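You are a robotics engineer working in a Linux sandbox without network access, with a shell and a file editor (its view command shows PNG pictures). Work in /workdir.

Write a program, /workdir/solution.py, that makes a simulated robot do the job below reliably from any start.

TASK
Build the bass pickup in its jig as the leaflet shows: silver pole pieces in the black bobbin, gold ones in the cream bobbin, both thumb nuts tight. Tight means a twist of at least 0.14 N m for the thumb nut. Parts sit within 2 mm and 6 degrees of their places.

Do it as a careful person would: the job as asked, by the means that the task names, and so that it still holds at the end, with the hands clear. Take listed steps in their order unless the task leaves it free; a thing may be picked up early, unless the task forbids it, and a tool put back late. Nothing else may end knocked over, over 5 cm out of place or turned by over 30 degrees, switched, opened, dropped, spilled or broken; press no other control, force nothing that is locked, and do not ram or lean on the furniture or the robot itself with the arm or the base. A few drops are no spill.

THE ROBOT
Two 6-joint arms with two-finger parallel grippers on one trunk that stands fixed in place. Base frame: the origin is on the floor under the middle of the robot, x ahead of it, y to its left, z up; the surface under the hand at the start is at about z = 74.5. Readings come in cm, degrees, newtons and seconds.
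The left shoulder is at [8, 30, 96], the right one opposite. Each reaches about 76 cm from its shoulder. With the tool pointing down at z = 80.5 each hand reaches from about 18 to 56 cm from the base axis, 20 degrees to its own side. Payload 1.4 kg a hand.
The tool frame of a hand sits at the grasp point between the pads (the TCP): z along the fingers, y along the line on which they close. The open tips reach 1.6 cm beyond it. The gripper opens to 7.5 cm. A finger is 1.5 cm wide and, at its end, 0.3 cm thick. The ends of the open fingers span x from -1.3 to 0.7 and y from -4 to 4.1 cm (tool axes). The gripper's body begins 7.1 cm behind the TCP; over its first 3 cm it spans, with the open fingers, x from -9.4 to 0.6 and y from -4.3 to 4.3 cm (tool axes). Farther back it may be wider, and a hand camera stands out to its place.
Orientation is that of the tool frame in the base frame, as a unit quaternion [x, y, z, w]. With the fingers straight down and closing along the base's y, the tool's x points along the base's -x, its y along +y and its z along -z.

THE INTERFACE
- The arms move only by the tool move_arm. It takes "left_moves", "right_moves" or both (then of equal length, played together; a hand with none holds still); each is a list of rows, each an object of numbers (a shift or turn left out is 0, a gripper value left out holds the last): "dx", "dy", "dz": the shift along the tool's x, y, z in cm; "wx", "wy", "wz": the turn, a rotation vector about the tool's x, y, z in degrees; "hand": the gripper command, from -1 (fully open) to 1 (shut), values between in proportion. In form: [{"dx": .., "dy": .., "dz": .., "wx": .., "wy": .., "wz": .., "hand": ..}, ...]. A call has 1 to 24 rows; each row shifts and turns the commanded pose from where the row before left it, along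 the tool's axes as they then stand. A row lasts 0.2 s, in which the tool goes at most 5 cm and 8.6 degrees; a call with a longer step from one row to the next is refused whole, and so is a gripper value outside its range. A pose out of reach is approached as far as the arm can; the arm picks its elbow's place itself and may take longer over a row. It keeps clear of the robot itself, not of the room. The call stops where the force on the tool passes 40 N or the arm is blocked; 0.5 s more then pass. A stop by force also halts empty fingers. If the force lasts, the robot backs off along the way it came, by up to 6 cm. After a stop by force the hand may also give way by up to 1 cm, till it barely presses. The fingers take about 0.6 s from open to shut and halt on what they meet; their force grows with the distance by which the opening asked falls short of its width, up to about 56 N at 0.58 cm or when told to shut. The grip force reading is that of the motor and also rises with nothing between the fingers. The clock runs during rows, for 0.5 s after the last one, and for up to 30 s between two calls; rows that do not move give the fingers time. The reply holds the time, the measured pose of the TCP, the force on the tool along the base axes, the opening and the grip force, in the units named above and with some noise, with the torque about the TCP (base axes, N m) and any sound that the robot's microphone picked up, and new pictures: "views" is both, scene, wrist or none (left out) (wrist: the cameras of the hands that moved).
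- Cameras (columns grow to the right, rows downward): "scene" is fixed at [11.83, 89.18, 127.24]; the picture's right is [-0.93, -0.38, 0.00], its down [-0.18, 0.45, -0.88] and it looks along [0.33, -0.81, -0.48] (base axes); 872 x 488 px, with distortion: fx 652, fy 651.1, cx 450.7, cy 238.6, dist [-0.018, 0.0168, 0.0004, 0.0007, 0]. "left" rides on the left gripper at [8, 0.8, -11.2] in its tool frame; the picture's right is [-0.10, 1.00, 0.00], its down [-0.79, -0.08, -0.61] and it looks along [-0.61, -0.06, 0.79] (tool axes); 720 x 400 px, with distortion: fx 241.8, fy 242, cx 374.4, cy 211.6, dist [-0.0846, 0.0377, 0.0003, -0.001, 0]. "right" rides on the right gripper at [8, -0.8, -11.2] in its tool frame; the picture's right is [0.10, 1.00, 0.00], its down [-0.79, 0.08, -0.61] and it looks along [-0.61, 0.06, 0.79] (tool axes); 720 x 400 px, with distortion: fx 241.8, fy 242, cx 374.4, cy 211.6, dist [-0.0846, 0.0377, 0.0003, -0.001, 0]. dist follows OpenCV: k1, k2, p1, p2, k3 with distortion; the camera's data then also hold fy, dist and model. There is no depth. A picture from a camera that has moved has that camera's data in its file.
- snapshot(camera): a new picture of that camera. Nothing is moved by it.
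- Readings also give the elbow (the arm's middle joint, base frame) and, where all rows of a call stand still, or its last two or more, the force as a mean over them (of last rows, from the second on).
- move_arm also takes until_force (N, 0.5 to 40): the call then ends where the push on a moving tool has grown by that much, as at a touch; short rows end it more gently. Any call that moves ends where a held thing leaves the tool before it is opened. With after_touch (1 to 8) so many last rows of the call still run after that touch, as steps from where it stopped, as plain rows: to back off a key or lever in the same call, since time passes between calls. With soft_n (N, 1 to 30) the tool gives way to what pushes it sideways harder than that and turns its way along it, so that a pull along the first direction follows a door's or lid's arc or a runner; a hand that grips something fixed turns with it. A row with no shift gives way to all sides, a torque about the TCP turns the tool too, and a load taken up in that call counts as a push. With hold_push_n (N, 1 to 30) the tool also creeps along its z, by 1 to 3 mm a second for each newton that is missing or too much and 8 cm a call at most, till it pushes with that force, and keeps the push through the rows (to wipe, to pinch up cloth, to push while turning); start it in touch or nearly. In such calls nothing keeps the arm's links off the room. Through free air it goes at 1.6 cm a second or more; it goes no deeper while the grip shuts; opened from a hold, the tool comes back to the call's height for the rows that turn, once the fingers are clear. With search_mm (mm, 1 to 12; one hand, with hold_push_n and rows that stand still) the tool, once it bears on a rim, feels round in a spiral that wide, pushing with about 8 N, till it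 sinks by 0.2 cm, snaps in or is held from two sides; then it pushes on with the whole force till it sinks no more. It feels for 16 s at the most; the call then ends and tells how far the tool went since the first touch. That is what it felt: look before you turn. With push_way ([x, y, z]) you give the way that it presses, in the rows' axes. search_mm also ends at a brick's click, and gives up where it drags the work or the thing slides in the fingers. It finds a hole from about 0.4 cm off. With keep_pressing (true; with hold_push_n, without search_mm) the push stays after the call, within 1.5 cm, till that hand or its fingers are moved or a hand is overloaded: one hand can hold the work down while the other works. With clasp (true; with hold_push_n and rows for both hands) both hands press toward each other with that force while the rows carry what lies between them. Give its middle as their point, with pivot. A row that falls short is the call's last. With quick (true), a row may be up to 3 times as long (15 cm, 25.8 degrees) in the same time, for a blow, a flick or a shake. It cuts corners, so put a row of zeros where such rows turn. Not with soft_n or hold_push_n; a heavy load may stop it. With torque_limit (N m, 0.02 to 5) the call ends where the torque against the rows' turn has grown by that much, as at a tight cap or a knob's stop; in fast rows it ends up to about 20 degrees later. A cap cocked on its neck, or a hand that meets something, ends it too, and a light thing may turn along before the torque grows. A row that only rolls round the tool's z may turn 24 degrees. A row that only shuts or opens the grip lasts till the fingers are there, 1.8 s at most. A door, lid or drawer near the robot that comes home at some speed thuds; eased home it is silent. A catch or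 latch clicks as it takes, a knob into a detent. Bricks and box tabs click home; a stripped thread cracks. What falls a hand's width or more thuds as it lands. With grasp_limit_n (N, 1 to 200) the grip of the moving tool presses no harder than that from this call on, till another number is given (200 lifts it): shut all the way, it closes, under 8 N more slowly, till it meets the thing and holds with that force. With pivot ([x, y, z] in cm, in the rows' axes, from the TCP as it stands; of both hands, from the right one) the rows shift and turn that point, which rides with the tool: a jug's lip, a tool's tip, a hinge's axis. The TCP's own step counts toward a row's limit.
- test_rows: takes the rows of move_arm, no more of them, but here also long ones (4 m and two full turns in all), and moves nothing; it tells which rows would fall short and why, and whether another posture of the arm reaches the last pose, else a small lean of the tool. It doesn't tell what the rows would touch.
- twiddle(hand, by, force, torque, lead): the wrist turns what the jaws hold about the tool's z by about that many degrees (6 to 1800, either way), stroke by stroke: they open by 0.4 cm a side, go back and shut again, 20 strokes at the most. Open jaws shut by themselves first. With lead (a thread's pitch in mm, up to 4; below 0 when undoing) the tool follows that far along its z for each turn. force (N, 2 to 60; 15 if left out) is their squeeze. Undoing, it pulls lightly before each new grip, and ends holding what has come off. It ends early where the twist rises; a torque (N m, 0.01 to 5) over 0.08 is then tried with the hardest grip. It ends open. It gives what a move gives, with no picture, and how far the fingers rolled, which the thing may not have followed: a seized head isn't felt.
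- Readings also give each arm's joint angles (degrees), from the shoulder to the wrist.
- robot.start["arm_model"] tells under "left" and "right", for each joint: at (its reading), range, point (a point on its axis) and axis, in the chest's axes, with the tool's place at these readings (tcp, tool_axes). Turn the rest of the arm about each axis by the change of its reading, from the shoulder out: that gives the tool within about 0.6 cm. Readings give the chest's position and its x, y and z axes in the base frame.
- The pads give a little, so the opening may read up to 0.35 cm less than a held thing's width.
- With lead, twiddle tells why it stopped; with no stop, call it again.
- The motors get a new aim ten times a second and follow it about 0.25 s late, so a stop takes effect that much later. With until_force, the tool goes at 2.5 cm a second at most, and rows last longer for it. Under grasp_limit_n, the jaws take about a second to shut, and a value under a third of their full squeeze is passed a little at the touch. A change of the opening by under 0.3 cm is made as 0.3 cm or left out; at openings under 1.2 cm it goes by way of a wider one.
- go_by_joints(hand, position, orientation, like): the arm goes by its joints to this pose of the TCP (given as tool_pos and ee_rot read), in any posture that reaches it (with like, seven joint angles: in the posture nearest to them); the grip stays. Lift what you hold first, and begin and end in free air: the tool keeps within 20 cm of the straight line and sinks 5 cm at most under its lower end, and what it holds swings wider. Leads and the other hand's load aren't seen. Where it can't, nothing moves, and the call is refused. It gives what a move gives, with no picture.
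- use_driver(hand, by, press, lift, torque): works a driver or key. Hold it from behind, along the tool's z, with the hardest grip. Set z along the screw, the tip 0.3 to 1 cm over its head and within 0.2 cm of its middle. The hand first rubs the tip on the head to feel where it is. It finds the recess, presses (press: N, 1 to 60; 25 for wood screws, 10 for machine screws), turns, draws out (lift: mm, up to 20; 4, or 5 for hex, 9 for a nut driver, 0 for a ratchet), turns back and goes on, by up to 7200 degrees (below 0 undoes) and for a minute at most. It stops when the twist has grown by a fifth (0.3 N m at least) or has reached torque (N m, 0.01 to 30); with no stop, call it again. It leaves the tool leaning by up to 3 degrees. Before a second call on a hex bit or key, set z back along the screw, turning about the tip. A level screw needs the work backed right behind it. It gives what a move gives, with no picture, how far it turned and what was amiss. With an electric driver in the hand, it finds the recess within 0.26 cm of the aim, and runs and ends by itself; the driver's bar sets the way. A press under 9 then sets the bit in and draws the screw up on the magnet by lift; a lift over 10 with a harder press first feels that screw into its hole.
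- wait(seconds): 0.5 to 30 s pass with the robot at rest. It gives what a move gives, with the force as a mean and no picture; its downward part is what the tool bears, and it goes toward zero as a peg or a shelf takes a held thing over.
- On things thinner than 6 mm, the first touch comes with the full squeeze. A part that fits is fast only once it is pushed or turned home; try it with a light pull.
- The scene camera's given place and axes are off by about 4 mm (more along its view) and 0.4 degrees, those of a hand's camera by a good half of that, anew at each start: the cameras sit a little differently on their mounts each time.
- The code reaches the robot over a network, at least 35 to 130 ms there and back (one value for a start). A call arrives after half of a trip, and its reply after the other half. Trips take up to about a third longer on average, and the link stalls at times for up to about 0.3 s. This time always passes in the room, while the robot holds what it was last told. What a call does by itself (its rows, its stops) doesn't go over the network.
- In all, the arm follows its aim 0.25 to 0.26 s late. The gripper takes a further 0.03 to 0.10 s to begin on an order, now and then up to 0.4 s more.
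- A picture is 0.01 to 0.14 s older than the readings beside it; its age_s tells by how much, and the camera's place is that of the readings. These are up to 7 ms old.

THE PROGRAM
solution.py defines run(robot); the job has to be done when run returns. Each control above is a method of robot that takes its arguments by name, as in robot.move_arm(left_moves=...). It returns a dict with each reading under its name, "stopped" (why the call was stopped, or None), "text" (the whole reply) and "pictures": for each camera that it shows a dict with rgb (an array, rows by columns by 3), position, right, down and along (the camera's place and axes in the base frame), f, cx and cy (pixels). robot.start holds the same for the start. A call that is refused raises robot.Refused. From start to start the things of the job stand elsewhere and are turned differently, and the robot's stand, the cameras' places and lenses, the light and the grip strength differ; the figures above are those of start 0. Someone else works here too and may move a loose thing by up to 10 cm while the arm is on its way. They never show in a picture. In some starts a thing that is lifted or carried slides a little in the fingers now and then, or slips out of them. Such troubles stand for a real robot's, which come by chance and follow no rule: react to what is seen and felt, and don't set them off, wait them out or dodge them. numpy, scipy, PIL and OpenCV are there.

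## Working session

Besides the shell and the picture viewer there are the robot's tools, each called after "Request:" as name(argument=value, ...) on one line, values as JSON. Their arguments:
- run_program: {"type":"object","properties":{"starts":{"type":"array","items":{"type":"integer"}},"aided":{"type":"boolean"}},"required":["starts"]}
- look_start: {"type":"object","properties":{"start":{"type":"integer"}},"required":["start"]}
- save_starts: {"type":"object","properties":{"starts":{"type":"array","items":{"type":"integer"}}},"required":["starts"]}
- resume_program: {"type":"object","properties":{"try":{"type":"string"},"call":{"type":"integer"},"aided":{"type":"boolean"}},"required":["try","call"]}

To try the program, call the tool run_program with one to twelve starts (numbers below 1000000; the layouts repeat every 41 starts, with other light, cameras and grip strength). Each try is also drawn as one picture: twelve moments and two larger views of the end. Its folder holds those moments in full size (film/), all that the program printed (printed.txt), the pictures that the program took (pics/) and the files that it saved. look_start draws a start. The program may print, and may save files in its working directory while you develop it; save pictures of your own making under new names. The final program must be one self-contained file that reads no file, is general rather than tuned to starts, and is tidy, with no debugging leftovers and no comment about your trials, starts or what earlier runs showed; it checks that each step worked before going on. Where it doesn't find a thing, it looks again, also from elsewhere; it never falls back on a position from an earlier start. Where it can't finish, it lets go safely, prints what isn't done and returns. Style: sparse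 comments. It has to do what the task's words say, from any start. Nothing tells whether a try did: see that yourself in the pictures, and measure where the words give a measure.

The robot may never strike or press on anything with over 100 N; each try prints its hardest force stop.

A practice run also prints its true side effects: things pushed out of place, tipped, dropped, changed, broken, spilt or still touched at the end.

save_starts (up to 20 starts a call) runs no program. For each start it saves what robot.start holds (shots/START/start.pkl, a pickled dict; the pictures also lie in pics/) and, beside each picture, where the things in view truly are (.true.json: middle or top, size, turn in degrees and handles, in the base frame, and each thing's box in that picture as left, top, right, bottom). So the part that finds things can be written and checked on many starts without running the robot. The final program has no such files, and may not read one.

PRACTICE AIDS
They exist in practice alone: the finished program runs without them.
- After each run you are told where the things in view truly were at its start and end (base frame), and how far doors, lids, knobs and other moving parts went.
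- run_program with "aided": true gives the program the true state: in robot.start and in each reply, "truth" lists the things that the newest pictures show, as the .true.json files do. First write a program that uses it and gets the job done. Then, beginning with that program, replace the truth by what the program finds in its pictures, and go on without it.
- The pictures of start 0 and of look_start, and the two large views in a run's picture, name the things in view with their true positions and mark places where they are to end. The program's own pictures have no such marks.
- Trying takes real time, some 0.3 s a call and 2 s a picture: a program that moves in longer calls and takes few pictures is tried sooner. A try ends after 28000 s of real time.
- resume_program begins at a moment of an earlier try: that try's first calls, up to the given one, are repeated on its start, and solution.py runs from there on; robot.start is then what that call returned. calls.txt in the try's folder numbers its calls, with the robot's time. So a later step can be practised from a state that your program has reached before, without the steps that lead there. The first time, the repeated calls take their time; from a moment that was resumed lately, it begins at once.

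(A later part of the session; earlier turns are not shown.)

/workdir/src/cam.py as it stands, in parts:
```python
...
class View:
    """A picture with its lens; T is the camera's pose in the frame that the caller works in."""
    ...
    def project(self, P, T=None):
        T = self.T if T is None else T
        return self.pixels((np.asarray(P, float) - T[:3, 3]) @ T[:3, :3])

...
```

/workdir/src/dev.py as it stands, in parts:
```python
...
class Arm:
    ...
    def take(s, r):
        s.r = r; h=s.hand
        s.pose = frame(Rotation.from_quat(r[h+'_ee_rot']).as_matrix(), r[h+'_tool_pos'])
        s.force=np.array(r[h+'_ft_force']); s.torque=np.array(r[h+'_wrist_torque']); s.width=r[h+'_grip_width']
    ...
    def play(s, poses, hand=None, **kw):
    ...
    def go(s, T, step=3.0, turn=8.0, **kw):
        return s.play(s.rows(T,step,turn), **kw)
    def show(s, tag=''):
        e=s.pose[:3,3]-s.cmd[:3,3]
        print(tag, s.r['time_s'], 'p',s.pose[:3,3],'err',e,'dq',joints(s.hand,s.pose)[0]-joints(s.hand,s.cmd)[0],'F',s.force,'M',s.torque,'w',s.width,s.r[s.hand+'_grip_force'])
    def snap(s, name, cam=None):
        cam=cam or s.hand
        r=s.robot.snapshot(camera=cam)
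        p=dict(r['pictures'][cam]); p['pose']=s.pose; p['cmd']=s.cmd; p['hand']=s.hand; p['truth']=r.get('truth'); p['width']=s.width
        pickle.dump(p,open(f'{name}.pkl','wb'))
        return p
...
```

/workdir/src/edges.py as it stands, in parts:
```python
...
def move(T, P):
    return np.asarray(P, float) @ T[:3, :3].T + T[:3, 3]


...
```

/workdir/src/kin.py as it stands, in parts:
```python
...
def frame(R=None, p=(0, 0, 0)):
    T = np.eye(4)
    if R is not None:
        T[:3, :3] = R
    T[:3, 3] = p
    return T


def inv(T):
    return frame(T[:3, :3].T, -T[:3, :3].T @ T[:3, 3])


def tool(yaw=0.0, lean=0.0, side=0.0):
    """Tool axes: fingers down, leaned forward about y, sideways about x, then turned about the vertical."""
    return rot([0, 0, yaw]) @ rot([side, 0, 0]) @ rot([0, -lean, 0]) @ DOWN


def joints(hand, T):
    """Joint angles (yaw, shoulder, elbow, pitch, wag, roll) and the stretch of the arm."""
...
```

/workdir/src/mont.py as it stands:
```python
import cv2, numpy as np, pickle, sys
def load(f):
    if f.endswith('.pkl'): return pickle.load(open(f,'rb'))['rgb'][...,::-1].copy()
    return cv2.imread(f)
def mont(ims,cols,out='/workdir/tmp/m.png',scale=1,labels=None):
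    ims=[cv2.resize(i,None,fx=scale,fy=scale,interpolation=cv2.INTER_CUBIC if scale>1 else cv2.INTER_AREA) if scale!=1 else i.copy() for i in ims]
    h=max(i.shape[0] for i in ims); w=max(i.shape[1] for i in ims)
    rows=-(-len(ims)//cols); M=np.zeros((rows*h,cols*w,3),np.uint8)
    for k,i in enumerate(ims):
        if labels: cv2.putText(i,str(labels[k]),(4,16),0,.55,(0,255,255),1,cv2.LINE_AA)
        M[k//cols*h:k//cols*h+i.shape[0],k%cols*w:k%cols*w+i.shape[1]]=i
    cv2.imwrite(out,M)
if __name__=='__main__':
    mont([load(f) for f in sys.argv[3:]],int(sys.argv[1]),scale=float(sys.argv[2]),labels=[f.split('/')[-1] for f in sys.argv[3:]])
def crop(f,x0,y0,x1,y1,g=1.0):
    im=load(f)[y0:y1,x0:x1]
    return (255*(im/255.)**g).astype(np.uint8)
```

```bash
cd /workdir; cat $(ls -d runs/*/ | tail -1)log.txt | grep -v '^right_\|^chest\|^left_' | cut -c1-175 | sed 's/  */ /g'
```

```text
 0.20 [ 0.36 -0.5 -0.24 0.2 -0.34 -0.36] [-0.3 -0.1 -0.6] [-0.02 0.01 -0.04]
 0.40 [ 0.58 -0.38 -0.03 0.33 -0.11 -0.01] [-1.1 -0.2 0.1] [ 0.01 0.01 -0.05]
 0.60 [ 0.56 -0.27 0.04 0.35 0.23 0.47] [-3.7 0.7 0.5] [-0.07 0.02 -0.05]
 0.80 [0.63 0.39 0.77 0.92 0.37 0.4 ] [-6.7 1.3 0.6] [-0.05 -0.06 -0.04]
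 1.00 [0.75 0.22 0.54 0.66 0.52 0.63] [-3.7 0. 0.2] [-0.02 0.01 -0.01]
 1.20 [1.06 0.53 0.91 1.06 0.57 0.89] [-8. 0.7 -0.3] [-0.07 -0.05 -0.01]
 1.40 [1.42 0.7 1.06 1.04 0.57 0.88] [-5.1 0. 0. ] [-0.08 -0.02 -0.02]
 1.60 [1.52 0.84 1.18 1.14 1.13 1.35] [-5.5 0.9 0.6] [ 0. -0.03 0.03]
 1.80 [1.58 0.88 1.24 1.44 1.43 1.29] [-3. 0.5 0.3] [-0.03 -0.05 -0.01]
 1.60 [1.57 0.88 1.22 1.4 1.32 1.42] [-5. -0.3 0.2] [-0.01 -0.02 -0.03]
 1.40 [1.56 0.95 1.35 1.2 1.13 1.32] [ 5.1 -1.4 0. ] [0.07 0.05 0. ]
 1.20 [1.41 1.06 1.4 1.28 1.22 1.47] [-0.1 0. 0.5] [0. 0.02 0.04]
 1.00 [1.21 0.95 1.17 1.04 1.24 1.31] [ 1.9 -0.9 0.6] [0. 0.03 0.03]
 0.80 [1.12 0.97 0.95 0.88 1.11 0.83] [0.6 0.3 0.9] [0.05 0.05 0.01]
 0.60 [0.85 0.93 0.84 0.82 1.11 0.87] [ 0.7 -0.5 0. ] [0.06 0.01 0.1 ]
 0.40 [0.69 0.88 0.77 0.73 0.77 0.8 ] [ 3.2 -0.1 -0.1] [0.01 0. 0.05]
 0.20 [0.47 0.88 0.69 0.73 0.53 0.45] [ 7.2 -1.2 -1.8] [-0.01 0.04 -0.01]
 0.00 [0.39 0.91 0.31 0.39 0.28 0.41] [ 3. -0.3 -0.5] [0.01 0.06 0.02]
-0.20 [0.06 0.9 0.3 0.38 0.28 0.17] [ 3.7 -0.6 -0.6] [0.04 0.03 0.02]
-0.40 [-0.09 0.52 -0.34 -0.37 0.14 -0.14] [ 5.5 -1.7 -0.3] [0.07 0.04 0.02]
-0.60 [-0.25 0.54 -0.3 -0.32 -0.33 -0.32] [ 4.7 -0.7 -0.6] [0.05 0.02 0.03]
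-0.80 [-0.65 0.2 -0.58 -0.49 -0.29 -0.38] [ 5.3 -0.6 -0.5] [0.03 0.05 0.06]
-1.00 [-0.8 -0.08 -0.8 -0.7 -0.47 -0.58] [ 1.6 -0.1 -1.1] [0.05 0.01 0.06]
-1.20 [-0.97 -0.16 -0.94 -0.78 -0.58 -0.86] [ 0.8 -0.2 -0.9] [ 0.05 -0.07 0.01]
-1.40 [-1.11 -0.18 -0.9 -0.8 -1.03 -1.18] [ 4.3 -1.2 -1.1] [0.04 0.03 0.06]
-1.60 [-1.31 -0.62 -1.36 -1.31 -1.18 -1.44] [ 6.1 -1.4 -1.3] [0.02 0.04 0.04]
-1.80 [-1.58 -0.52 -1.36 -1.3 -1.2 -1.4 ] [ 0.7 0.4 -1.3] [ 0.05 -0.03 -0.02]
-1.60 [-1.47 -0.46 -1.28 -1.28 -1.2 -1.5 ] [ 3.8 -1.2 -1. ] [0.06 0.03 0.01]
-1.40 [-1.42 -0.59 -1.49 -1.33 -1.08 -1.33] [-0.9 0. -1.3] [ 0.01 -0.06 -0.05]
-1.20 [-1.3 -0.51 -1.39 -1.31 -1.08 -1.45] [-4.6 0.9 -1.1] [ 0.01 -0.05 0. ]
-1.00 [-1.1 -0.51 -1.32 -1.27 -1.2 -1.41] [-0.6 -0.4 0. ] [ 0.02 -0.03 0.02]
-0.80 [-0.97 -0.44 -1.27 -1.13 -0.99 -1.09] [-1.8 -0.2 -0.7] [-0.04 -0.02 -0.04]
-0.60 [-0.67 -0.51 -1.34 -1.27 -1.08 -1.04] [-2.4 0.7 -1.8] [-0.05 -0.02 -0.05]
-0.40 [-0.69 -0.45 -1.24 -1.05 -0.77 -0.57] [-2.2 0.7 -1.6] [-0.05 0. -0.03]
-0.20 [-0.42 -0.43 -1.09 -1.01 -0.63 -0.5 ] [-2.4 0. -1.2] [-0.03 -0.03 -0.02]
-0.00 [-0.14 -0.45 -0.85 -0.75 -0.63 -0.31] [ 0.2 -0.3 -0.4] [-0.02 -0.04 0. ]
 0.20 [ 0.09 -0.45 -0.52 -0.36 -0.3 -0.09] [-4. 0.1 -0.4] [-0.05 -0.03 -0.01]
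 0.40 [ 0.25 -0.41 -0.54 -0.42 -0.3 -0.02] [-7.2 0.9 -0.1] [-0.07 -0.02 0.03]
 0.60 [ 0.31 -0.39 -0.15 0.06 0.27 0.37] [ 0.4 0.6 -0.6] [-0.09 0.06 -0.05]
dither 36.2 p [43.99 22.55 83.8 ] err [-0.1 0.09 -0.2 ] dq [ 0.07 0.24 0.13 -0.01 0.05 -0.08] F [-1.5 1.2 -0.8] M [0.02 0.02 0.05] w 7.49 0.1
dither 39.0 p [43.73 22.18 83.14] err [-0.06 -0.01 -0.11] dq [-0.04 -0.02 0.3 -0.27 -0.02 -0.09] F [-1.4 0.5 0.7] M [ 0.02 0.02 -0.03] w 7.49 0.1
dither 41.9 p [43.34 22.25 84.13] err [-0.13 0.15 -0.13] dq [ 0.13 0.23 0.01 0.24 0.13 -0.01] F [-4.3 1.6 -0.2] M [-0.01 -0.07 0.04] w 7.49 0.0
dither 44.6 p [43.99 22.48 83.97] err [-0.1 0.02 -0.03] dq [ 0.05 -0.01 0.13 0.08 -0.15 -0.07] F [-1.6 0.4 -1.5] M [-0.01 0. 0.03] w 7.49 0.1
dither 47.4 p [43.76 22.32 83.16] err [-0.03 0.13 -0.09] dq [ 0.21 0.07 0.13 -0.09 -0.15 -0.33] F [-1.1 0.6 -0.1] M [ 0.02 -0.01 0.03] w 7.49 0.0
dither 50.2 p [43.36 22.23 83.87] err [-0.11 0.13 -0.39] dq [ 0.17 0.57 0.08 -0.07 -0.01 0.06] F [ 0.5 -0.9 -0.3] M [ 0.01 -0.01 0.01] w 7.49 0.0
 0.20 [ 0.37 -0.7 0. 0.88 -0.2 0.25] [-3.5 1.5 0.1] [-0.02 0.09 -0.04]
 0.40 [ 0.48 -0.49 -0. 0.82 -0.14 0.27] [-5.6 3. -0.5] [0. 0.01 0. ]
 0.60 [ 0.6 -0.31 0.12 0.66 0.02 0.45] [-10.5 3. -1. ] [ 0. 0. -0.04]
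 0.80 [ 0.77 -0.29 0.29 0.81 -0.03 0.42] [-0.5 1. 1.2] [0.02 0.01 0. ]
 1.00 [0.88 0.08 0.6 0.98 0.55 0.65] [-4.5 2. 0. ] [-0.02 0. -0.05]
 1.20 [1.12 0.17 0.53 0.84 0.52 0.78] [-3.9 1.7 0.5] [-0.01 0.01 0. ]
 1.40 [1.26 0.34 0.65 1.03 1.14 1.2 ] [-10.9 5. -1.2] [-0.08 -0.11 -0.11]
 1.60 [1.49 0.79 1.3 1.5 1.26 1.2 ] [-6. 2. -0.3] [-0.03 -0.01 -0.08]
 1.80 [1.8 0.81 1.3 1.5 1.23 1.39] [-5. 2.5 -0.5] [-0.02 -0.04 -0.03]
 1.60 [1.7 0.91 1.46 1.64 1.14 1.51] [-8.4 2.4 -0.2] [-0.01 -0.05 -0.06]
 1.40 [1.57 0.79 1.25 1.43 1.06 1.43] [-2.2 0.4 -0.1] [-0.06 0.01 -0.03]
 1.20 [1.48 0.78 1.24 1.44 1.18 1.35] [-1.6 0.9 0.2] [-0.03 -0.03 0.01]
 1.00 [1.27 0.72 1.1 1.13 1.17 1.32] [ 1.4 -0.4 0.2] [0.02 0.02 0. ]
 0.80 [1.21 0.78 0.9 0.93 0.95 0.96] [-2.6 1.3 -0.3] [ 0. -0.02 0.05]
 0.60 [1. 0.78 0.87 0.76 0.8 0.96] [ 2.4 -1.2 0.4] [0.03 0.03 0. ]
 0.40 [0.72 0.67 0.7 0.64 0.63 0.92] [ 6.9 -2.2 0.2] [0.02 0.07 0.07]
 0.20 [0.61 0.57 0.41 0.44 0.52 0.83] [ 2.4 -0.6 0.7] [0.01 0. 0.03]
 0.00 [ 0.48 0.74 0.17 0.28 -0.05 0.15] [-1.4 0.1 -1. ] [-0.01 -0.03 0.07]
-0.20 [0.23 0.61 0.02 0.02 0.07 0.12] [ 5.4 -1.5 0.5] [ 0.05 -0.01 0.06]
-0.40 [ 0.02 0.47 -0.45 -0.35 -0.11 0.14] [ 5.3 -1.6 -1.4] [0.02 0.01 0.05]
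-0.60 [-0.18 0.41 -0.79 -0.55 -0.32 -0.33] [-5.9 2.4 -0.4] [ 0.04 -0.12 0.07]
-0.80 [-0.48 0.35 -0.81 -0.51 -0.29 -0.52] [ 4. -0.9 -0.9] [ 0. -0.01 0.06]
-1.00 [-0.69 0.19 -1.06 -0.79 -0.61 -0.71] [-5.5 2.3 -1.6] [ 0.03 -0.07 0.12]
-1.20 [-0.9 0.04 -1.21 -1.17 -0.74 -0.84] [ 5.1 -2.2 -0.4] [0.01 0.01 0.02]
-1.40 [-1.08 -0.36 -1.69 -1.57 -1.08 -1.2 ] [-4. 2.1 -1.9] [ 0.03 -0.12 0.03]
-1.60 [-1.25 -0.39 -1.22 -1.11 -1.19 -1.37] [ 6.4 -2.4 -1. ] [0.01 0.02 0. ]
-1.80 [-1.46 -0.38 -1.29 -1.23 -1.26 -1.4 ] [-0.4 0.1 -1.2] [ 0.02 -0.03 0.03]
-1.60 [-1.33 -0.33 -1.12 -1.08 -1.32 -1.5 ] [ 1.2 -1.1 -2. ] [ 0.05 -0.03 0. ]
-1.40 [-1.18 -0.39 -1.37 -1.28 -1.37 -1.52] [ 2.9 -1.8 -0.9] [0.05 0. 0.03]
-1.20 [-1.18 -0.38 -1.35 -1.12 -1.22 -1.3 ] [-1. 0.5 -1.4] [ 0.03 -0.01 0.01]
-1.00 [-1.1 -0.44 -1.23 -1.06 -1.2 -1.26] [-2.4 1.8 -2. ] [-0.03 -0.03 -0.01]
-0.80 [-0.96 -0.42 -1.21 -1.04 -1.08 -1.09] [ 1.5 -0.9 0.1] [0. 0.01 0. ]
-0.60 [-0.73 -0.31 -1.02 -0.71 -1.07 -1.06] [-2.6 1.3 -1.5] [-0.03 -0.06 -0.06]
-0.40 [-0.61 -0.37 -1.17 -0.86 -0.83 -1.02] [-2. 0.9 -0.9] [-0.04 -0.05 -0.05]
-0.20 [-0.26 -0.47 -0.82 -0.42 -0.9 -0.49] [-1.4 -0.2 -0.9] [ 0. 0.01 -0.01]
-0.00 [-0.22 -0.32 -0.37 -0.14 -0.4 -0.43] [-0.2 -1.4 0.3] [ 0.02 -0.01 -0.03]
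 0.20 [ 0.06 -0.49 -0.76 -0.33 -0.32 -0.25] [-5.3 1.9 -0.7] [-0.06 -0.02 -0.02]
 0.40 [ 0.25 -0.37 -0.19 0.05 -0.05 -0.04] [ 3.6 -0.8 -0.4] [ 0. 0.08 -0.09]
 0.60 [ 0.47 -0.27 0.02 0.31 0.15 0.18] [ 3.4 -1.6 0.9] [ 0.02 0.13 -0.11]
dither 86.6 p [58.19 8.74 84.84] err [-0.07 0.1 -0.16] dq [ 0.09 0.17 -0.08 0.27 -0.08 -0.06] F [-3.4 2.1 -0.7] M [-0.03 -0.01 -0.07] w 7.49 0.1
dither 89.4 p [57.93 8.35 84.02] err [ 0.04 0.14 -0.01] dq [ 0.26 -0.1 0.24 -0.19 -0.37 0.04] F [ 0.9 -0.9 -0.1] M [0.02 0.02 0.01] w 7.49 0.0
dither 92.2 p [57.45 8.49 84.55] err [-0.11 0.3 -0.61] dq [ 0.22 0.48 0.27 0. 0.03 -0.18] F [-1.5 0.3 -0.7] M [-0.01 0. 0. ] w 7.49 0.1
dither 95.0 p [58.12 8.71 84.5 ] err [-0.14 0.07 -0.5 ] dq [ 0.03 0.17 0.71 -0.51 -0.05 -0. ] F [ 7.6 -4.3 -0.4] M [0.07 0.08 0.06] w 7.49 0.1
dither 97.8 p [57.95 8.35 83.85] err [ 0.06 0.14 -0.18] dq [ 0.19 0.1 0.25 -0.35 -0.09 0.15] F [-4.8 1.7 -0.9] M [ 0. -0.06 0.01] w 7.49 0.0
dither 100.6 p [57.37 8.35 84.4 ] err [-0.19 0.16 -0.76] dq [ 0.12 0.57 0.44 -0.19 -0.16 -0.03] F [-1. 1.6 -1.5] M [-0.07 -0.02 0.01] w 7.49 0.1
pre 103.2 p [35.09 25.08 79.66] err [ 0.09 0.08 -0.34] dq [-0.01 0.83 -0.3 -0.25 0.31 -0.11] F [ 4.9 -1.1 -1.7] M [0.06 0.01 0.05] w 7.49 0.0
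STOPPED stopped in row 9 (left hand): the force on the tool changed by as much as was asked; the commanded pose now lies on the row's line, as far along as the tool got
time_s: 105.7
left joints allow a turn about the tool's z of: [130.0, -110.0]
stopped in row 9 (left hand): the force on the tool changed by as much as was asked; the commanded pose now lies on the row's line, as far along as the tool got
touch 105.7 p [35.26 25.05 76.88] err [0. 0. 0.] dq [0. 0. 0. 0. 0. 0.] F [ 0.2 -0.5 1.8] M [0. 0.03 0.03] w 7.49 0.0
zero 106.4 p [35.26 25.03 76.89] err [ 0. -0.02 0.01] dq [-0.04 -0.1 0.12 -0.13 0.02 0.04] F [1.8 0.4 0.4] M [-0.03 -0.02 -0.02] w 7.49 0.0
zero 107.2 p [35.26 25.03 76.89] err [ 0. -0.02 0.01] dq [-0.04 -0.1 0.12 -0.13 0.02 0.04] F [1. 0.2 0.1] M [ 0.04 -0.01 0.01] w 7.49 0.1
zero 108.0 p [35.26 25.03 76.89] err [ 0. -0.02 0.01] dq [-0.04 -0.1 0.12 -0.13 0.02 0.04] F [2. 0.2 1. ] M [0. 0. 0.01] w 7.49 0.1
up 109.0 p [34.4 25.16 79.33] err [-0.6 0.16 -0.67] dq [-0. 1.05 0.58 -0.21 0.25 0.01] F [ 2.1 -0.1 -3.8] M [ 0.02 -0.07 -0.02] w 7.49 0.1
down 110.8 p [34.99 25.08 77.41] err [-0.01 0.08 0.41] dq [ 0.01 -0.73 -0.04 0.69 0.24 -0.01] F [ 0. -0.9 2. ] M [ 0.09 0.03 -0.01] w 7.49 0.1
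z76.5 111.6 p [34.95 25.07 76.87] err [-0.05 0.07 0.37] dq [-0.02 -0.74 0.1 0.56 0.24 0.01] F [-0.6 -0.7 1.1] M [-0.01 0.04 0. ] w 7.49 0.0
z76 112.5 p [34.96 25.05 76.37] err [-0.04 0.05 0.37] dq [-0.03 -0.55 -0.18 0.88 0.21 0.03] F [-0.5 0. 1.9] M [ 0.07 -0.06 -0.08] w 7.49 0.0
z75.5 113.3 p [34.96 25.04 76.34] err [-0.04 0.04 0.84] dq [-0.05 -1.31 -0.34 1.8 0.21 0.05] F [-0.6 0.5 5.8] M [-0.11 -0.05 0. ] w 7.49 0.1
z75 114.1 p [34.92 25.04 76.27] err [-0.08 0.04 1.27] dq [ 0.08 -2.02 -0.43 2.68 -0.03 0.04] F [-2.1 1.6 8.4] M [-0.18 -0.11 0. ] w 7.49 0.1
z74.5 114.9 p [34.92 25.01 76.22] err [-0.08 0.01 1.72] dq [ 0.09 -2.7 -0.66 3.68 -0.16 0.02] F [-2.6 1.6 11.8] M [-0.15 -0.23 0.01] w 7.49 0.1
z74 115.7 p [34.92 25. 76.2 ] err [-0.08 0. 2.2 ] dq [ 0.08 -3.51 -0.75 4.59 -0.16 0.04] F [-3.8 0.7 16.4] M [-0.24 -0.32 -0.02] w 7.49 0.1
z73 116.5 p [34.9 24.99 76.14] err [-0.1 -0.01 3.14] dq [ 0.05 -5.18 -0.82 6.32 -0.16 0.06] F [-5.7 1.7 24. ] M [-0.26 -0.51 0.03] w 7.49 0.1
z72 117.3 p [34.73 24.98 75.91] err [-0.27 -0.02 3.91] dq [ 0.04 -6.32 -1.09 8.42 -0.27 0.07] F [-7. 2.8 29.4] M [-0.32 -0.77 0.06] w 7.49 0.1
up 118.7 p [34.37 25.04 81.36] err [-0.63 0.04 -0.64] dq [ 0.06 0.72 0.94 -0.44 -0.3 -0.06] F [-0.9 1. -3.2] M [-0.03 -0.07 -0.05] w 7.49 0.0
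{'stopped': None, 'text': 'left hand would fall short: row 1 (row 1: joint 4 at its end (1 is at the shoulder); short by 20.8 cm and 0.0 degrees; no clear posture reaches the 
byj 119.8 p [39.87 22.2 86.11] err [-0.13 0.2 0.11] dq [ 0.36 -0.59 0.63 -0.23 -0.31 -0.59] F [-7.1 1.5 -1.5] M [-0.02 -0.01 0.01] w 7.49 0.1
time_s: 119.8
up 120.6 p [39.73 22.24 87.39] err [-0.27 0.24 -0.61] dq [ 0.37 0.67 0.62 -0.29 -0.31 -0.61] F [-2.2 1.4 -2.2] M [-0.08 -0.1 -0.02] w 7.49 0.1
hand 0.5 121.8 p [39.78 22.1 87.41] err [-0.22 0.1 -0.59] dq [ 0.17 0.72 0.46 -0.28 -0.19 -0.06] F [ 1.3 -0.6 -1. ] M [-0.02 -0.01 0.01] w 1.85 0.1
hand 0.6 123.1 p [39.78 22.1 87.41] err [-0.22 0.1 -0.59] dq [ 0.17 0.72 0.46 -0.28 -0.19 -0.06] F [ 0.8 0.1 -1.6] M [-0.01 0.01 -0.07] w 1.54 0.1
hand 0.65 124.4 p [39.78 22.1 87.41] err [-0.22 0.1 -0.59] dq [ 0.17 0.72 0.46 -0.28 -0.19 -0.06] F [ 1.9 -0.8 -1.1] M [0. 0. 0.] w 1.26 0.2
hand 0.7 125.7 p [39.78 22.1 87.41] err [-0.22 0.1 -0.59] dq [ 0.17 0.72 0.46 -0.28 -0.19 -0.06] F [ 1.8 0.2 -0.4] M [0. 0.03 0.02] w 1.08 0.1
hand 0.74 127.0 p [39.78 22.1 87.41] err [-0.22 0.1 -0.59] dq [ 0.17 0.72 0.46 -0.28 -0.19 -0.06] F [ 1.1 -0.6 -1. ] M [-0.01 0.03 0.03] w 0.91 0.1
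hand 0.8 127.8 p [39.78 22.1 87.41] err [-0.22 0.1 -0.59] dq [ 0.17 0.72 0.46 -0.28 -0.19 -0.06] F [ 1.7 0.4 -0.5] M [-0.01 0. 0.02] w 0.91 0.0
hand 0.9 128.8 p [39.78 22.1 87.41] err [-0.22 0.1 -0.59] dq [ 0.17 0.72 0.46 -0.28 -0.19 -0.06] F [ 1.9 0.4 -1.4] M [0. 0.02 0.01] w 0.38 0.1
hand 1 130.1 p [39.78 22.1 87.41] err [-0.22 0.1 -0.59] dq [ 0.17 0.72 0.46 -0.28 -0.19 -0.06] F [ 1.4 -0.1 -1.1] M [-0.03 0.03 0.01] w 0.0 42.7
hand 0.7 131.2 p [39.78 22.1 87.41] err [-0.22 0.1 -0.59] dq [ 0.17 0.72 0.46 -0.28 -0.19 -0.06] F [ 1.3 0.2 -0.1] M [-0.02 -0.01 0.01] w 1.08 0.1
hand 0.6 132.2 p [39.78 22.1 87.41] err [-0.22 0.1 -0.59] dq [ 0.17 0.72 0.46 -0.28 -0.19 -0.06] F [ 0.9 -0.6 -1.4] M [0. 0.02 0. ] w 1.5 0.1
hand -1 133.4 p [39.78 22.1 87.41] err [-0.22 0.1 -0.59] dq [ 0.17 0.72 0.46 -0.28 -0.19 -0.06] F [ 1.5 0.1 -1.3] M [ 0.02 -0.01 -0.01] w 7.49 0.1
```

```bash
cd /workdir; cat > src/rect.py <<'E'
from edges import *; from mont import *
def rect(v,T,hx,hy,res=.0125,g=.7,ticks=True):
    """picture of the plane z=0 of frame T: x up, y left"""
    ys,xs=np.meshgrid(np.arange(hy,-hy,-res),np.arange(hx,-hx,-res))
    uv=v.project(move(T,np.stack([xs,ys,0*xs],-1))).astype(np.float32)
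    im=cv2.remap(v.rgb,uv[...,0],uv[...,1],cv2.INTER_CUBIC)[...,::-1]
    im=(255*(im/255.)**g).astype(np.uint8).copy()
    if ticks:
        for y in range(-int(hy),int(hy)+1):
            for x in range(-int(hx),int(hx)+1):
                cv2.drawMarker(im,(int((hy-y)/res),int((hx-x)/res)),(0,255,255) if x or y else (0,0,255),0,7)
    return im
E
cat > tmp/r2.py <<'E'
import sys; sys.path.insert(0,'/workdir/src')
from rect import *
import pickle
G,V=pickle.load(open('tmp/ba.pkl','rb')); W={}
for n,T,T0,p in V: W[n]=View(p); W[n].T=T
F=lambda x,y,z,a:frame(rot([0,0,a]),(x-49.5,y-10,z))
ims=[rect(W['007v01'],F(49.5,10,77.7,0),3.4,7.4,.017),rect(W['007v04'],F(49.5,10,77.7,0),3.4,7.4,.017),rect(W['007v01'],F(49.5,10,77.95,0),3.4,7.4,.017),rect(W['007v04'],F(49.5,10,77.95,0),3.4,7.4,.017),
 rect(W['007v07'],F(57.3,14.7,76.7,9),3.4,7.4,.017),rect(W['007v10'],F(38.6,30,76.7,-11),3.4,7.4,.017),rect(W['007v21'],F(60.7,-8.7,77.4,-25),3.4,7.4,.017,.5),rect(W['007v21'],F(60.7,-8.7,75.6,-25),3.4,7.4,.017,.5)]
mont(ims,2)
E
python3 tmp/r2.py
```

```text
(no output)
```

View /workdir/tmp/m.png

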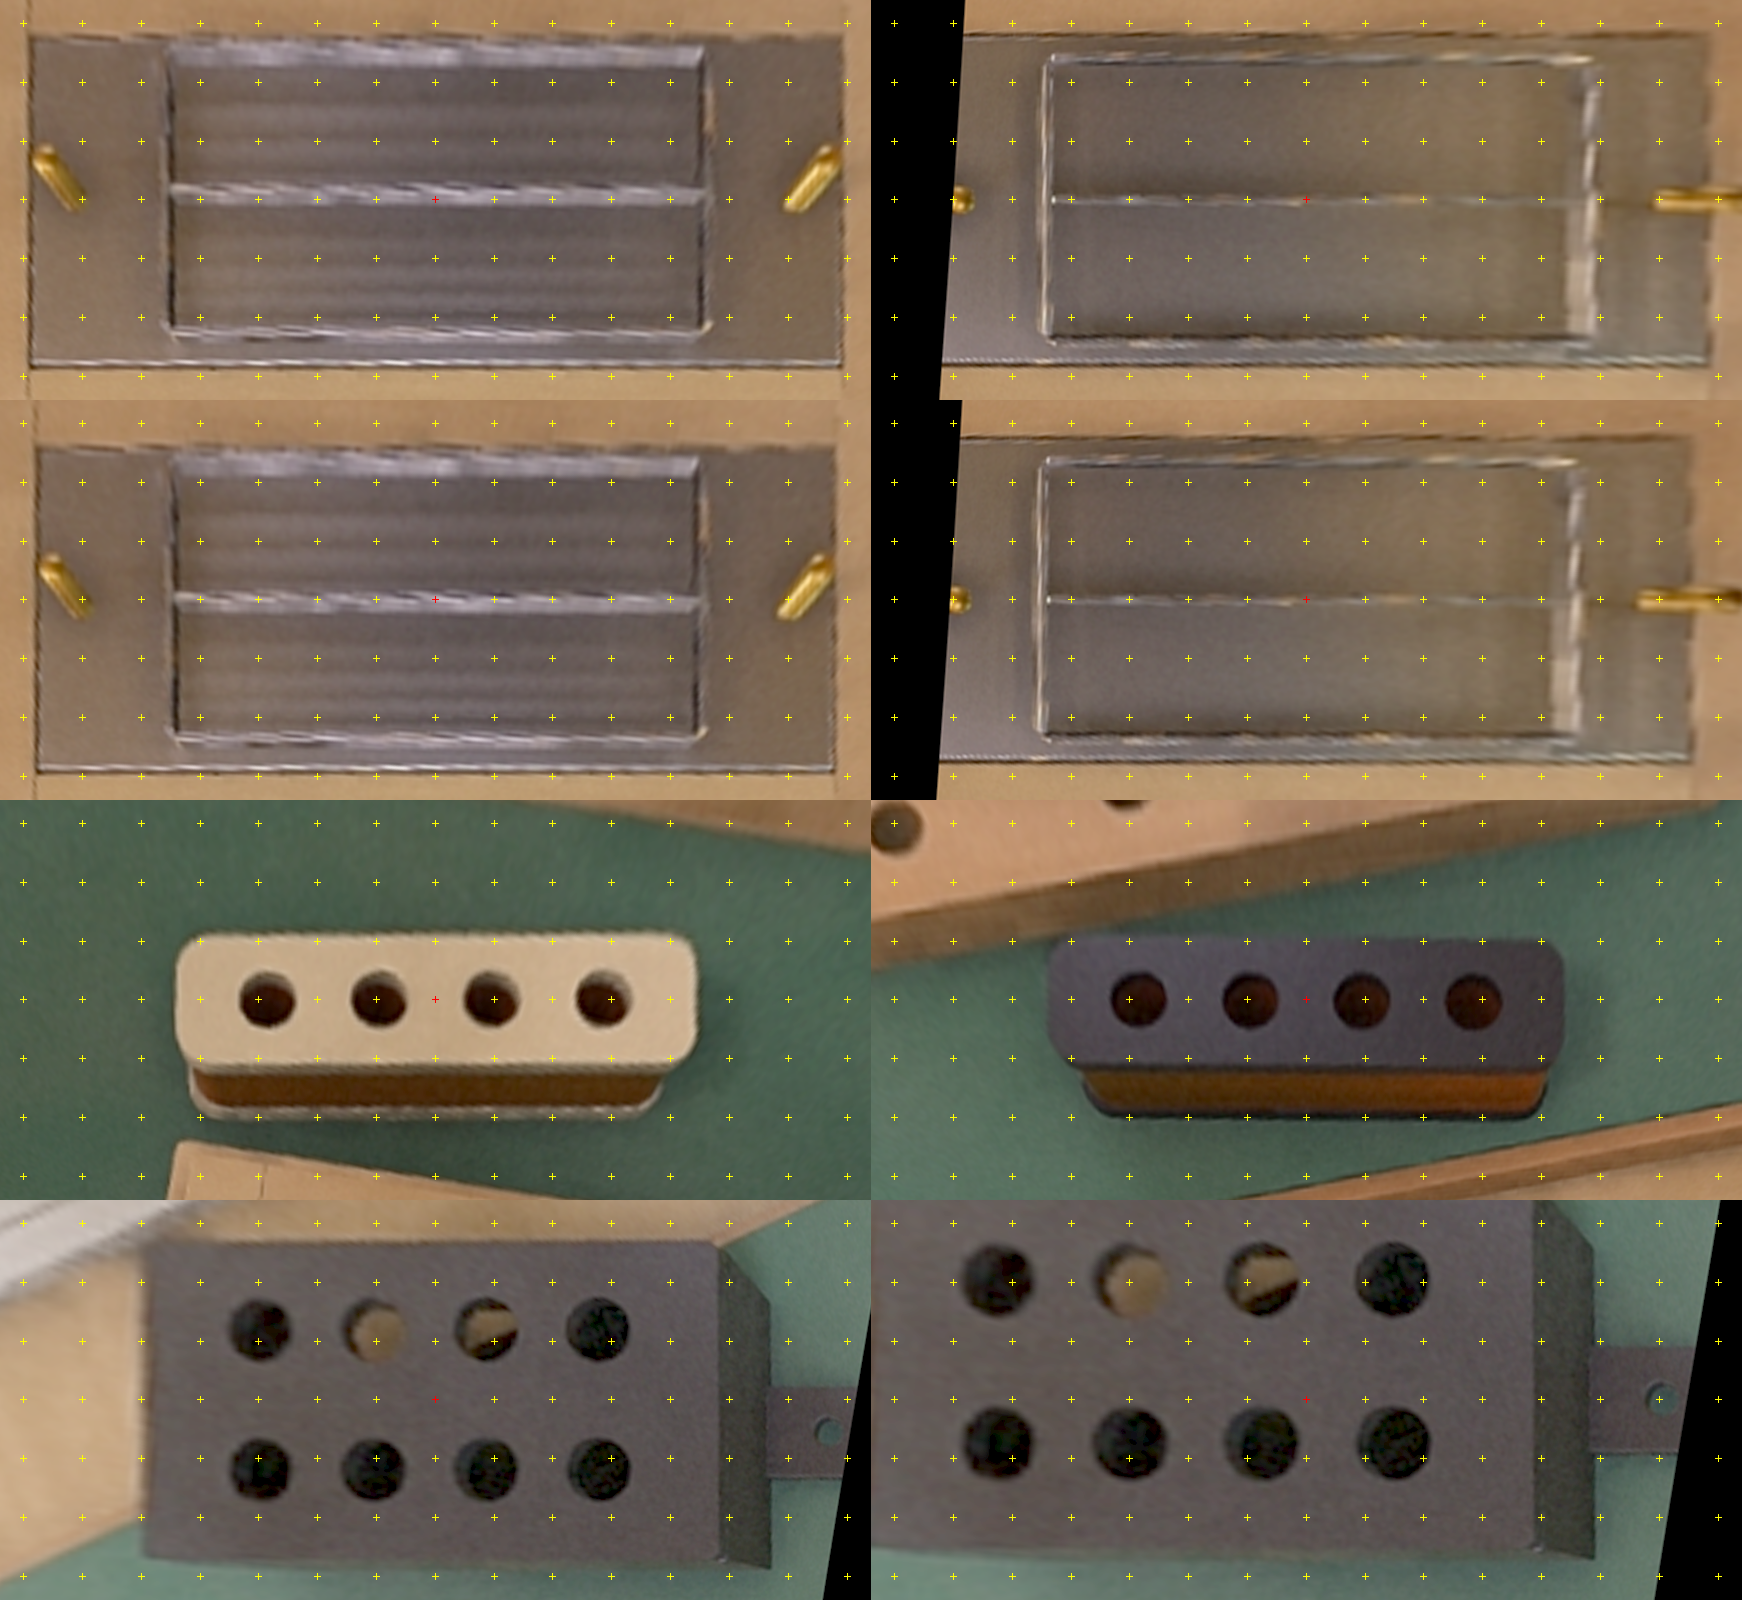

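```bash
cd /workdir; cat > solution.py <<'E'
import sys
sys.path.insert(0,'/workdir/src')
from dev import *
def run(robot):
    out=sys.stdout; sys.stdout=open('log.txt','w')
    L=Arm(robot,'left'); R=Arm(robot,'right'); k=0
    def both():
        nonlocal k
        L.take(robot.wait(seconds=.5)); R.take(L.r); L.show(k); R.show(k); L.snap(f'L{k}'); R.snap(f'R{k}'); L.snap(f'S{k}','scene'); k+=1
    R.go(frame(tool(90,25),(41,-1,86)))
    L.go(frame(tool(0,0),(41,14,85)),hand=1); both()
    L.play([L.cmd],hand=0.2); both()
    L.go(frame(tool(60,0),(41,14,85)),hand=0.2); both()
    L.go(frame(tool(90,0),(41,14,85)),hand=1); both()
    L.go(frame(tool(90,0),(41,14,85)),hand=-1); both()
    L.go(frame(tool(-45,0),(42,18,85)),hand=1); both()
    L.go(frame(tool(0,0),(41,12,83)),hand=1); both()
    R.play([R.cmd],hand=1); both()
    sys.stdout=out
if __name__=='__main__':
    for h,T in (('right',frame(tool(90,25),(41,-1,86))),('left',frame(tool(90,0),(41,14,85)))): print(joints(h,T))
E
python3 solution.py; python3 - <<'E'
import sys; sys.path.insert(0,'/workdir/src')
from mont import *; from cam import *
ims=[];lab=[]
for i in range(0,16):
    s=pickle.load(open(f'/workdir/shots/{i}/start.pkl','rb')); v=View(s['pictures']['left'])
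    T=frame(Rotation.from_quat(s['left_ee_rot']).as_matrix(),s['left_tool_pos']); C=inv(T)@v.given
    im=cv2.resize(v.rgb[165:215,285:460,::-1],None,fx=2.5,fy=2.5,interpolation=cv2.INTER_CUBIC)
    for y in (-3.75,3.75):
        uv=(v.project([0.6,y,1.6],C)-[285,165]+.5)*2.5; cv2.drawMarker(im,tuple(np.int32(uv)),(0,0,255),0,8)
    ims.append(im); lab.append(np.round(C[:3,3],2))
mont(ims,4,labels=lab)
E
```

```text
(array([36.56, 35.85, 84.82, 43.8 , 19.84, 50.7 ]), np.float64(42.018393968704885))
(array([-18.34,  26.9 , 101.5 ,  51.61,   0.  , 108.34]), np.float64(37.227033899627685))
```

View /workdir/tmp/m.png

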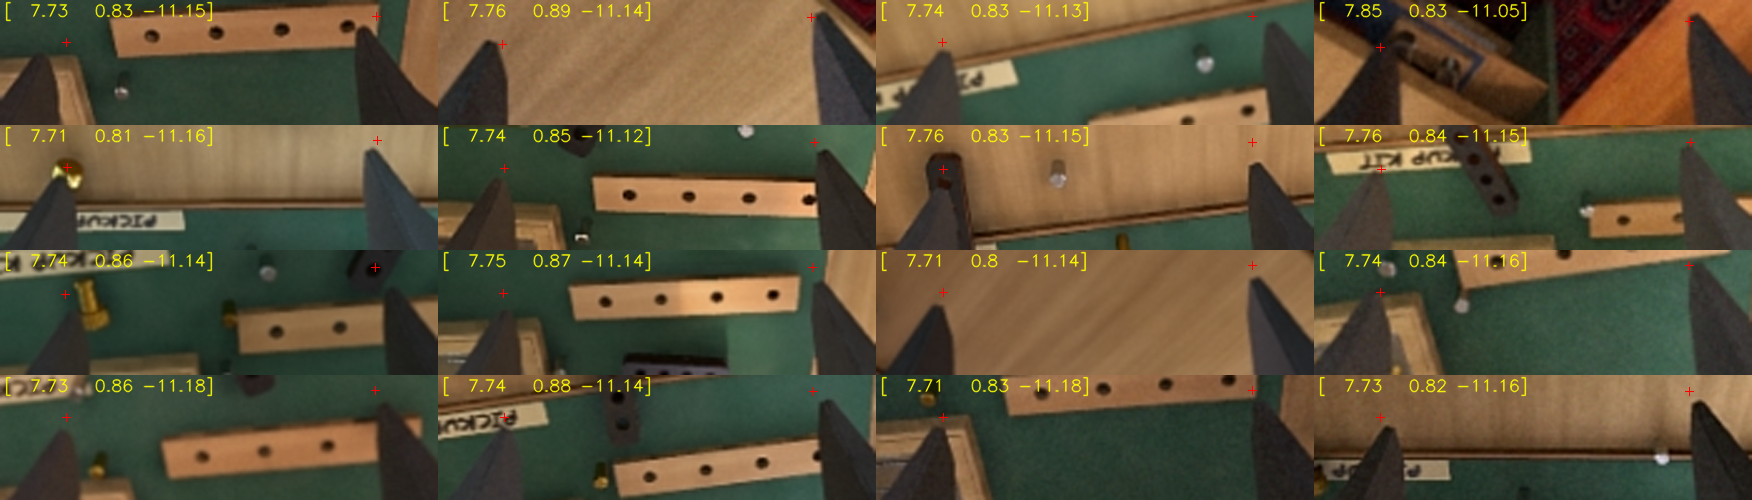

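Request:
run_program(starts=[0])

```text
start 0: the program ran to its end; ended at 30 s after 41 calls; force stops 0; side effects: none; picture: runs/009_start0/film.png
truly, at the start (base frame, cm): wound bobbin middle [38.6, 30.0, 76.0], turned 79.0 degrees; pole piece middle [47.1, 21.5, 76.5], turned -180.0 degrees; pole piece middle [35.7, -21.8, 75.6], turned 71.0 degrees; pole piece middle [48.8, 47.9, 75.6], turned 6.0 degrees; pole piece middle [37.8, 20.1, 76.5], turned 158.0 degrees; wound bobbin middle [57.3, 14.7, 76.0], turned 99.0 degrees; pole piece middle [28.6, -11.8, 75.6], turned -88.0 degrees; pole piece middle [30.2, 2.8, 75.6], turned -21.0 degrees; pole piece middle [42.8, 3.8, 76.5], turned 109.0 degrees; pole piece middle [29.2, 14.9, 75.6], turned -11.0 degrees; bass pickup cover middle [60.7, -8.7, 76.4], turned -115.0 degrees; thumb nut middle [48.6, -15.4, 76.4], turned -23.0 degrees; thumb nut middle [46.4, -0.1, 76.5], turned 63.0 degrees; pickup baseplate middle [49.5, 10.0, 78.2], turned -90.0 degrees; pickup kit board middle [49.5, 10.0, 76.1], turned -90.0 degrees; yellow band t-shirt middle [51.2, 60.8, 78.0], its own corners (two of the hem, then the upper outer ends) [[55.4, 63.4, 74.6], [51.5, 59.7, 74.6], [39.9, 63.5, 74.6], [48.2, 64.4, 74.6]], the middle of its top edge [48.1, 62.9, 80.3], 16% lying open
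truly, at the end (base frame, cm): wound bobbin middle [38.6, 30.0, 76.0], turned 79.0 degrees; pole piece middle [47.1, 21.5, 76.5], turned -180.0 degrees; pole piece middle [35.7, -21.8, 75.6], turned 71.0 degrees; pole piece middle [48.8, 47.9, 75.6], turned 6.0 degrees; pole piece middle [37.8, 20.1, 76.5], turned 158.0 degrees; wound bobbin middle [57.3, 14.7, 76.0], turned 99.0 degrees; pole piece middle [28.6, -11.8, 75.6], turned -88.0 degrees; pole piece middle [30.2, 2.8, 75.6], turned -21.0 degrees; pole piece middle [42.8, 3.8, 76.5], turned 109.0 degrees; pole piece middle [29.2, 14.9, 75.6], turned -11.0 degrees; bass pickup cover middle [60.7, -8.7, 76.4], turned -115.0 degrees; thumb nut middle [48.6, -15.4, 76.4], turned -23.0 degrees; thumb nut middle [46.4, -0.1, 76.5], turned 63.0 degrees; pickup baseplate middle [49.5, 10.0, 78.2], turned -90.0 degrees; pickup kit board middle [49.5, 10.0, 76.1], turned -90.0 degrees; pickup leaflet middle [78.0, 10.0, 87.8], turned -90.0 degrees
```

```bash
cd /workdir/runs/009_start0; python3 - <<'E'
import sys; sys.path.insert(0,'/workdir/src')
from mont import *
fs=['R0','R3','R4','R6','L0','L1','S0','S3']
mont([crop(f+'.pkl',0,0,720,400,.6) for f in fs],2,labels=fs)
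E
```

```text
(no output)
```

View /workdir/tmp/m.png

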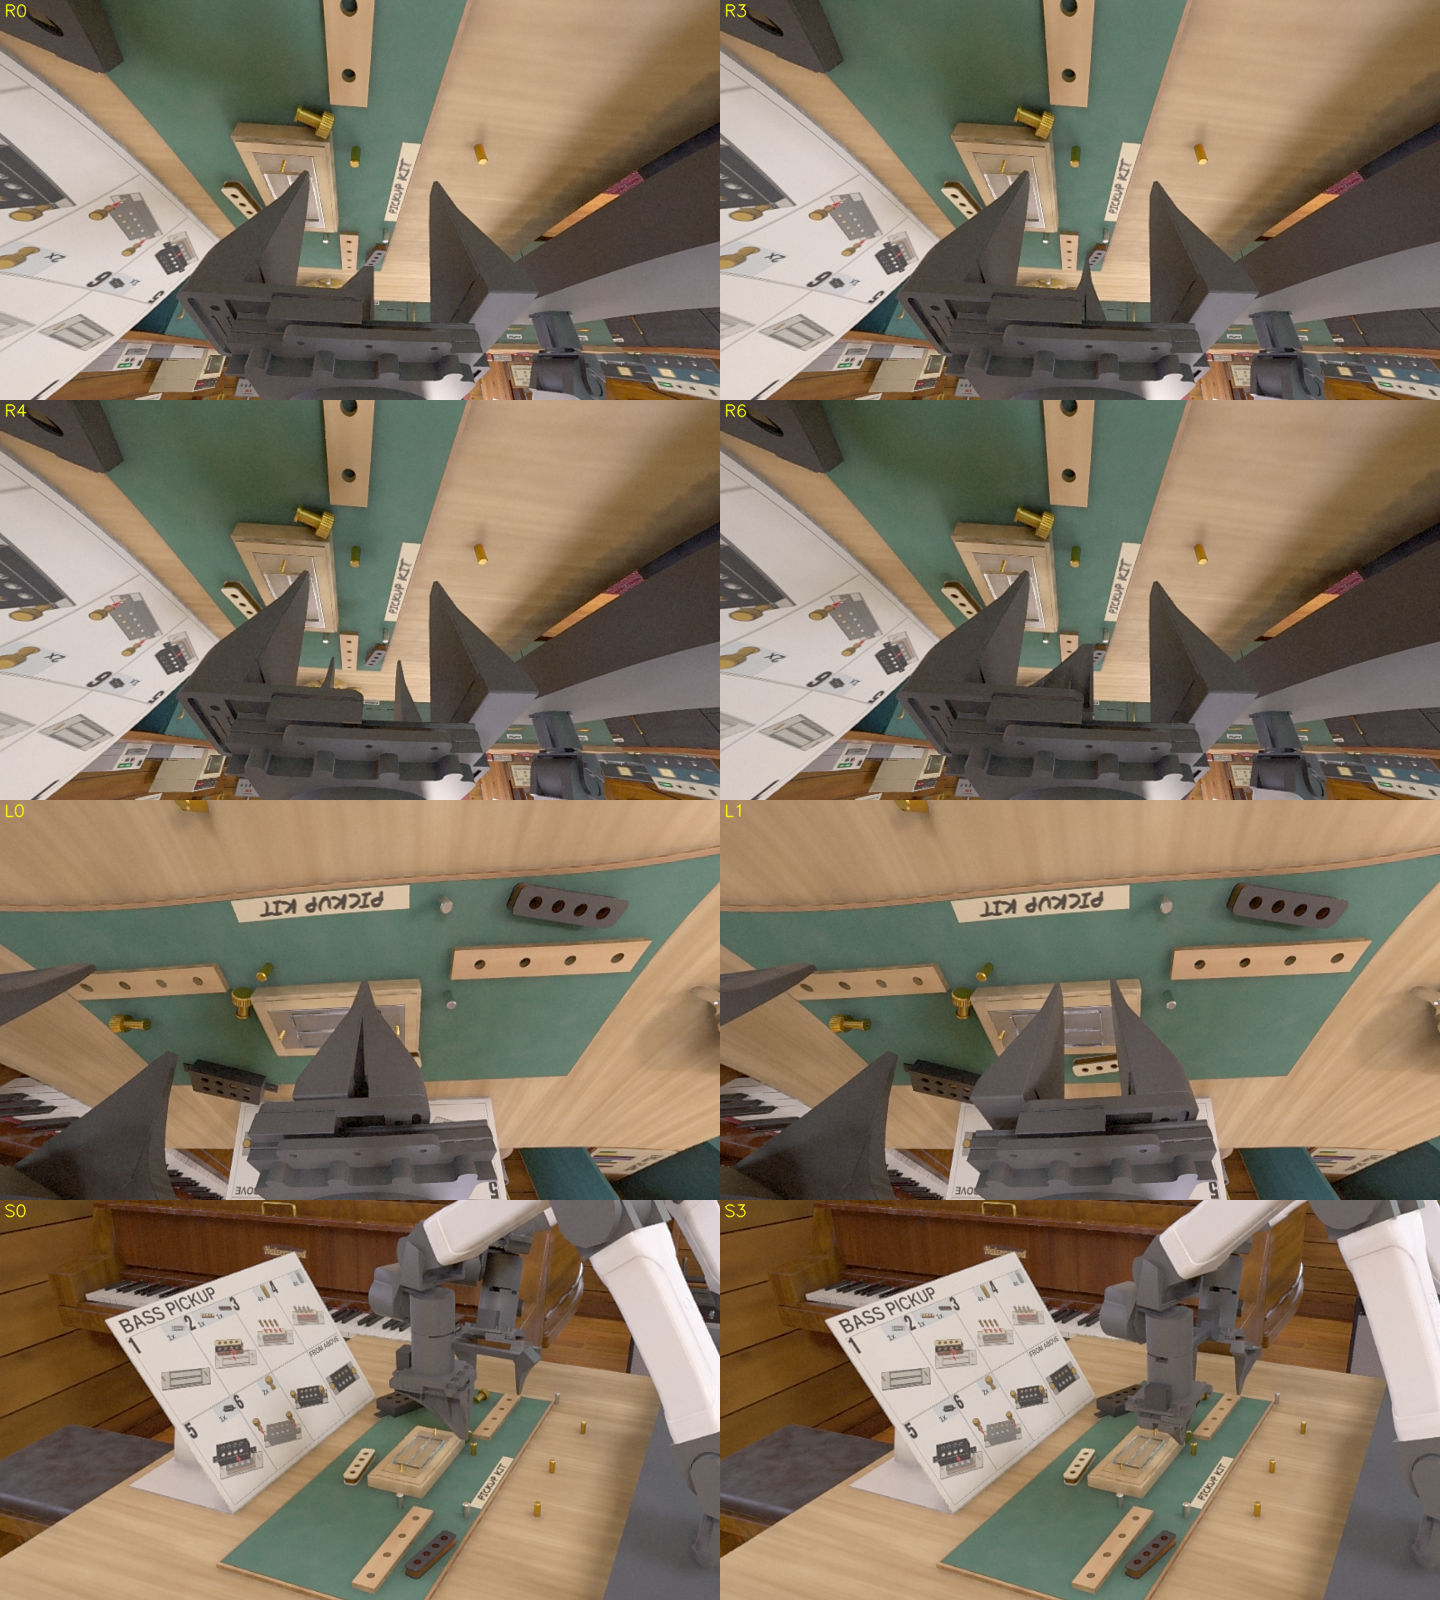

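```bash
cd /workdir; cat > solution.py <<'E'
import sys
sys.path.insert(0,'/workdir/src')
from dev import *
P=[(frame(tool(22,0,29),(26,57,106)),1),(frame(tool(22,0,29),(26,57,106)),-1),(frame(tool(22,0,29),(28,52,99)),1),(frame(tool(112,-29,0),(26,57,106)),1),(frame(tool(112,-29,0),(26,57,106)),0.3),(frame(tool(112,-29,0),(28,52,99)),-1)]
def run(robot):
    out=sys.stdout; sys.stdout=open('log.txt','w')
    L=Arm(robot,'left')
    for k,(T,h) in enumerate(P):
        L.go(T); L.play([T],hand=h); L.show(k); L.snap(f'S{k}','scene'); L.snap(f'L{k}')
    sys.stdout=out
if __name__=='__main__':
    for T,h in P: print(joints('left',T),T[:3,1],T[:3,0])
E
python3 solution.py
```

```text
(array([ 38.  ,  15.07,  74.06,  82.18,  27.78, -18.15]), np.float64(44.64347795775513)) [-0.33  0.81  0.48] [-0.93 -0.37  0.  ]
(array([ 38.  ,  15.07,  74.06,  82.18,  27.78, -18.15]), np.float64(44.64347795775513)) [-0.33  0.81  0.48] [-0.93 -0.37  0.  ]
(array([29.06, 12.2 , 93.55, 70.35, 28.76, -8.06]), np.float64(39.6149771082762)) [-0.33  0.81  0.48] [-0.93 -0.37  0.  ]
(array([ 67.78,  46.73,  30.7 , 124.25, -19.76,  40.4 ]), np.float64(51.06160410321102)) [-0.93 -0.37  0.  ] [ 0.33 -0.81  0.48]
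(array([ 67.78,  46.73,  30.7 , 124.25, -19.76,  40.4 ]), np.float64(51.06160410321102)) [-0.93 -0.37  0.  ] [ 0.33 -0.81  0.48]
(array([ 62.04,  28.71,  76.8 ,  94.11, -21.79,  46.14]), np.float64(44.01103333878339)) [-0.93 -0.37  0.  ] [ 0.33 -0.81  0.48]
```

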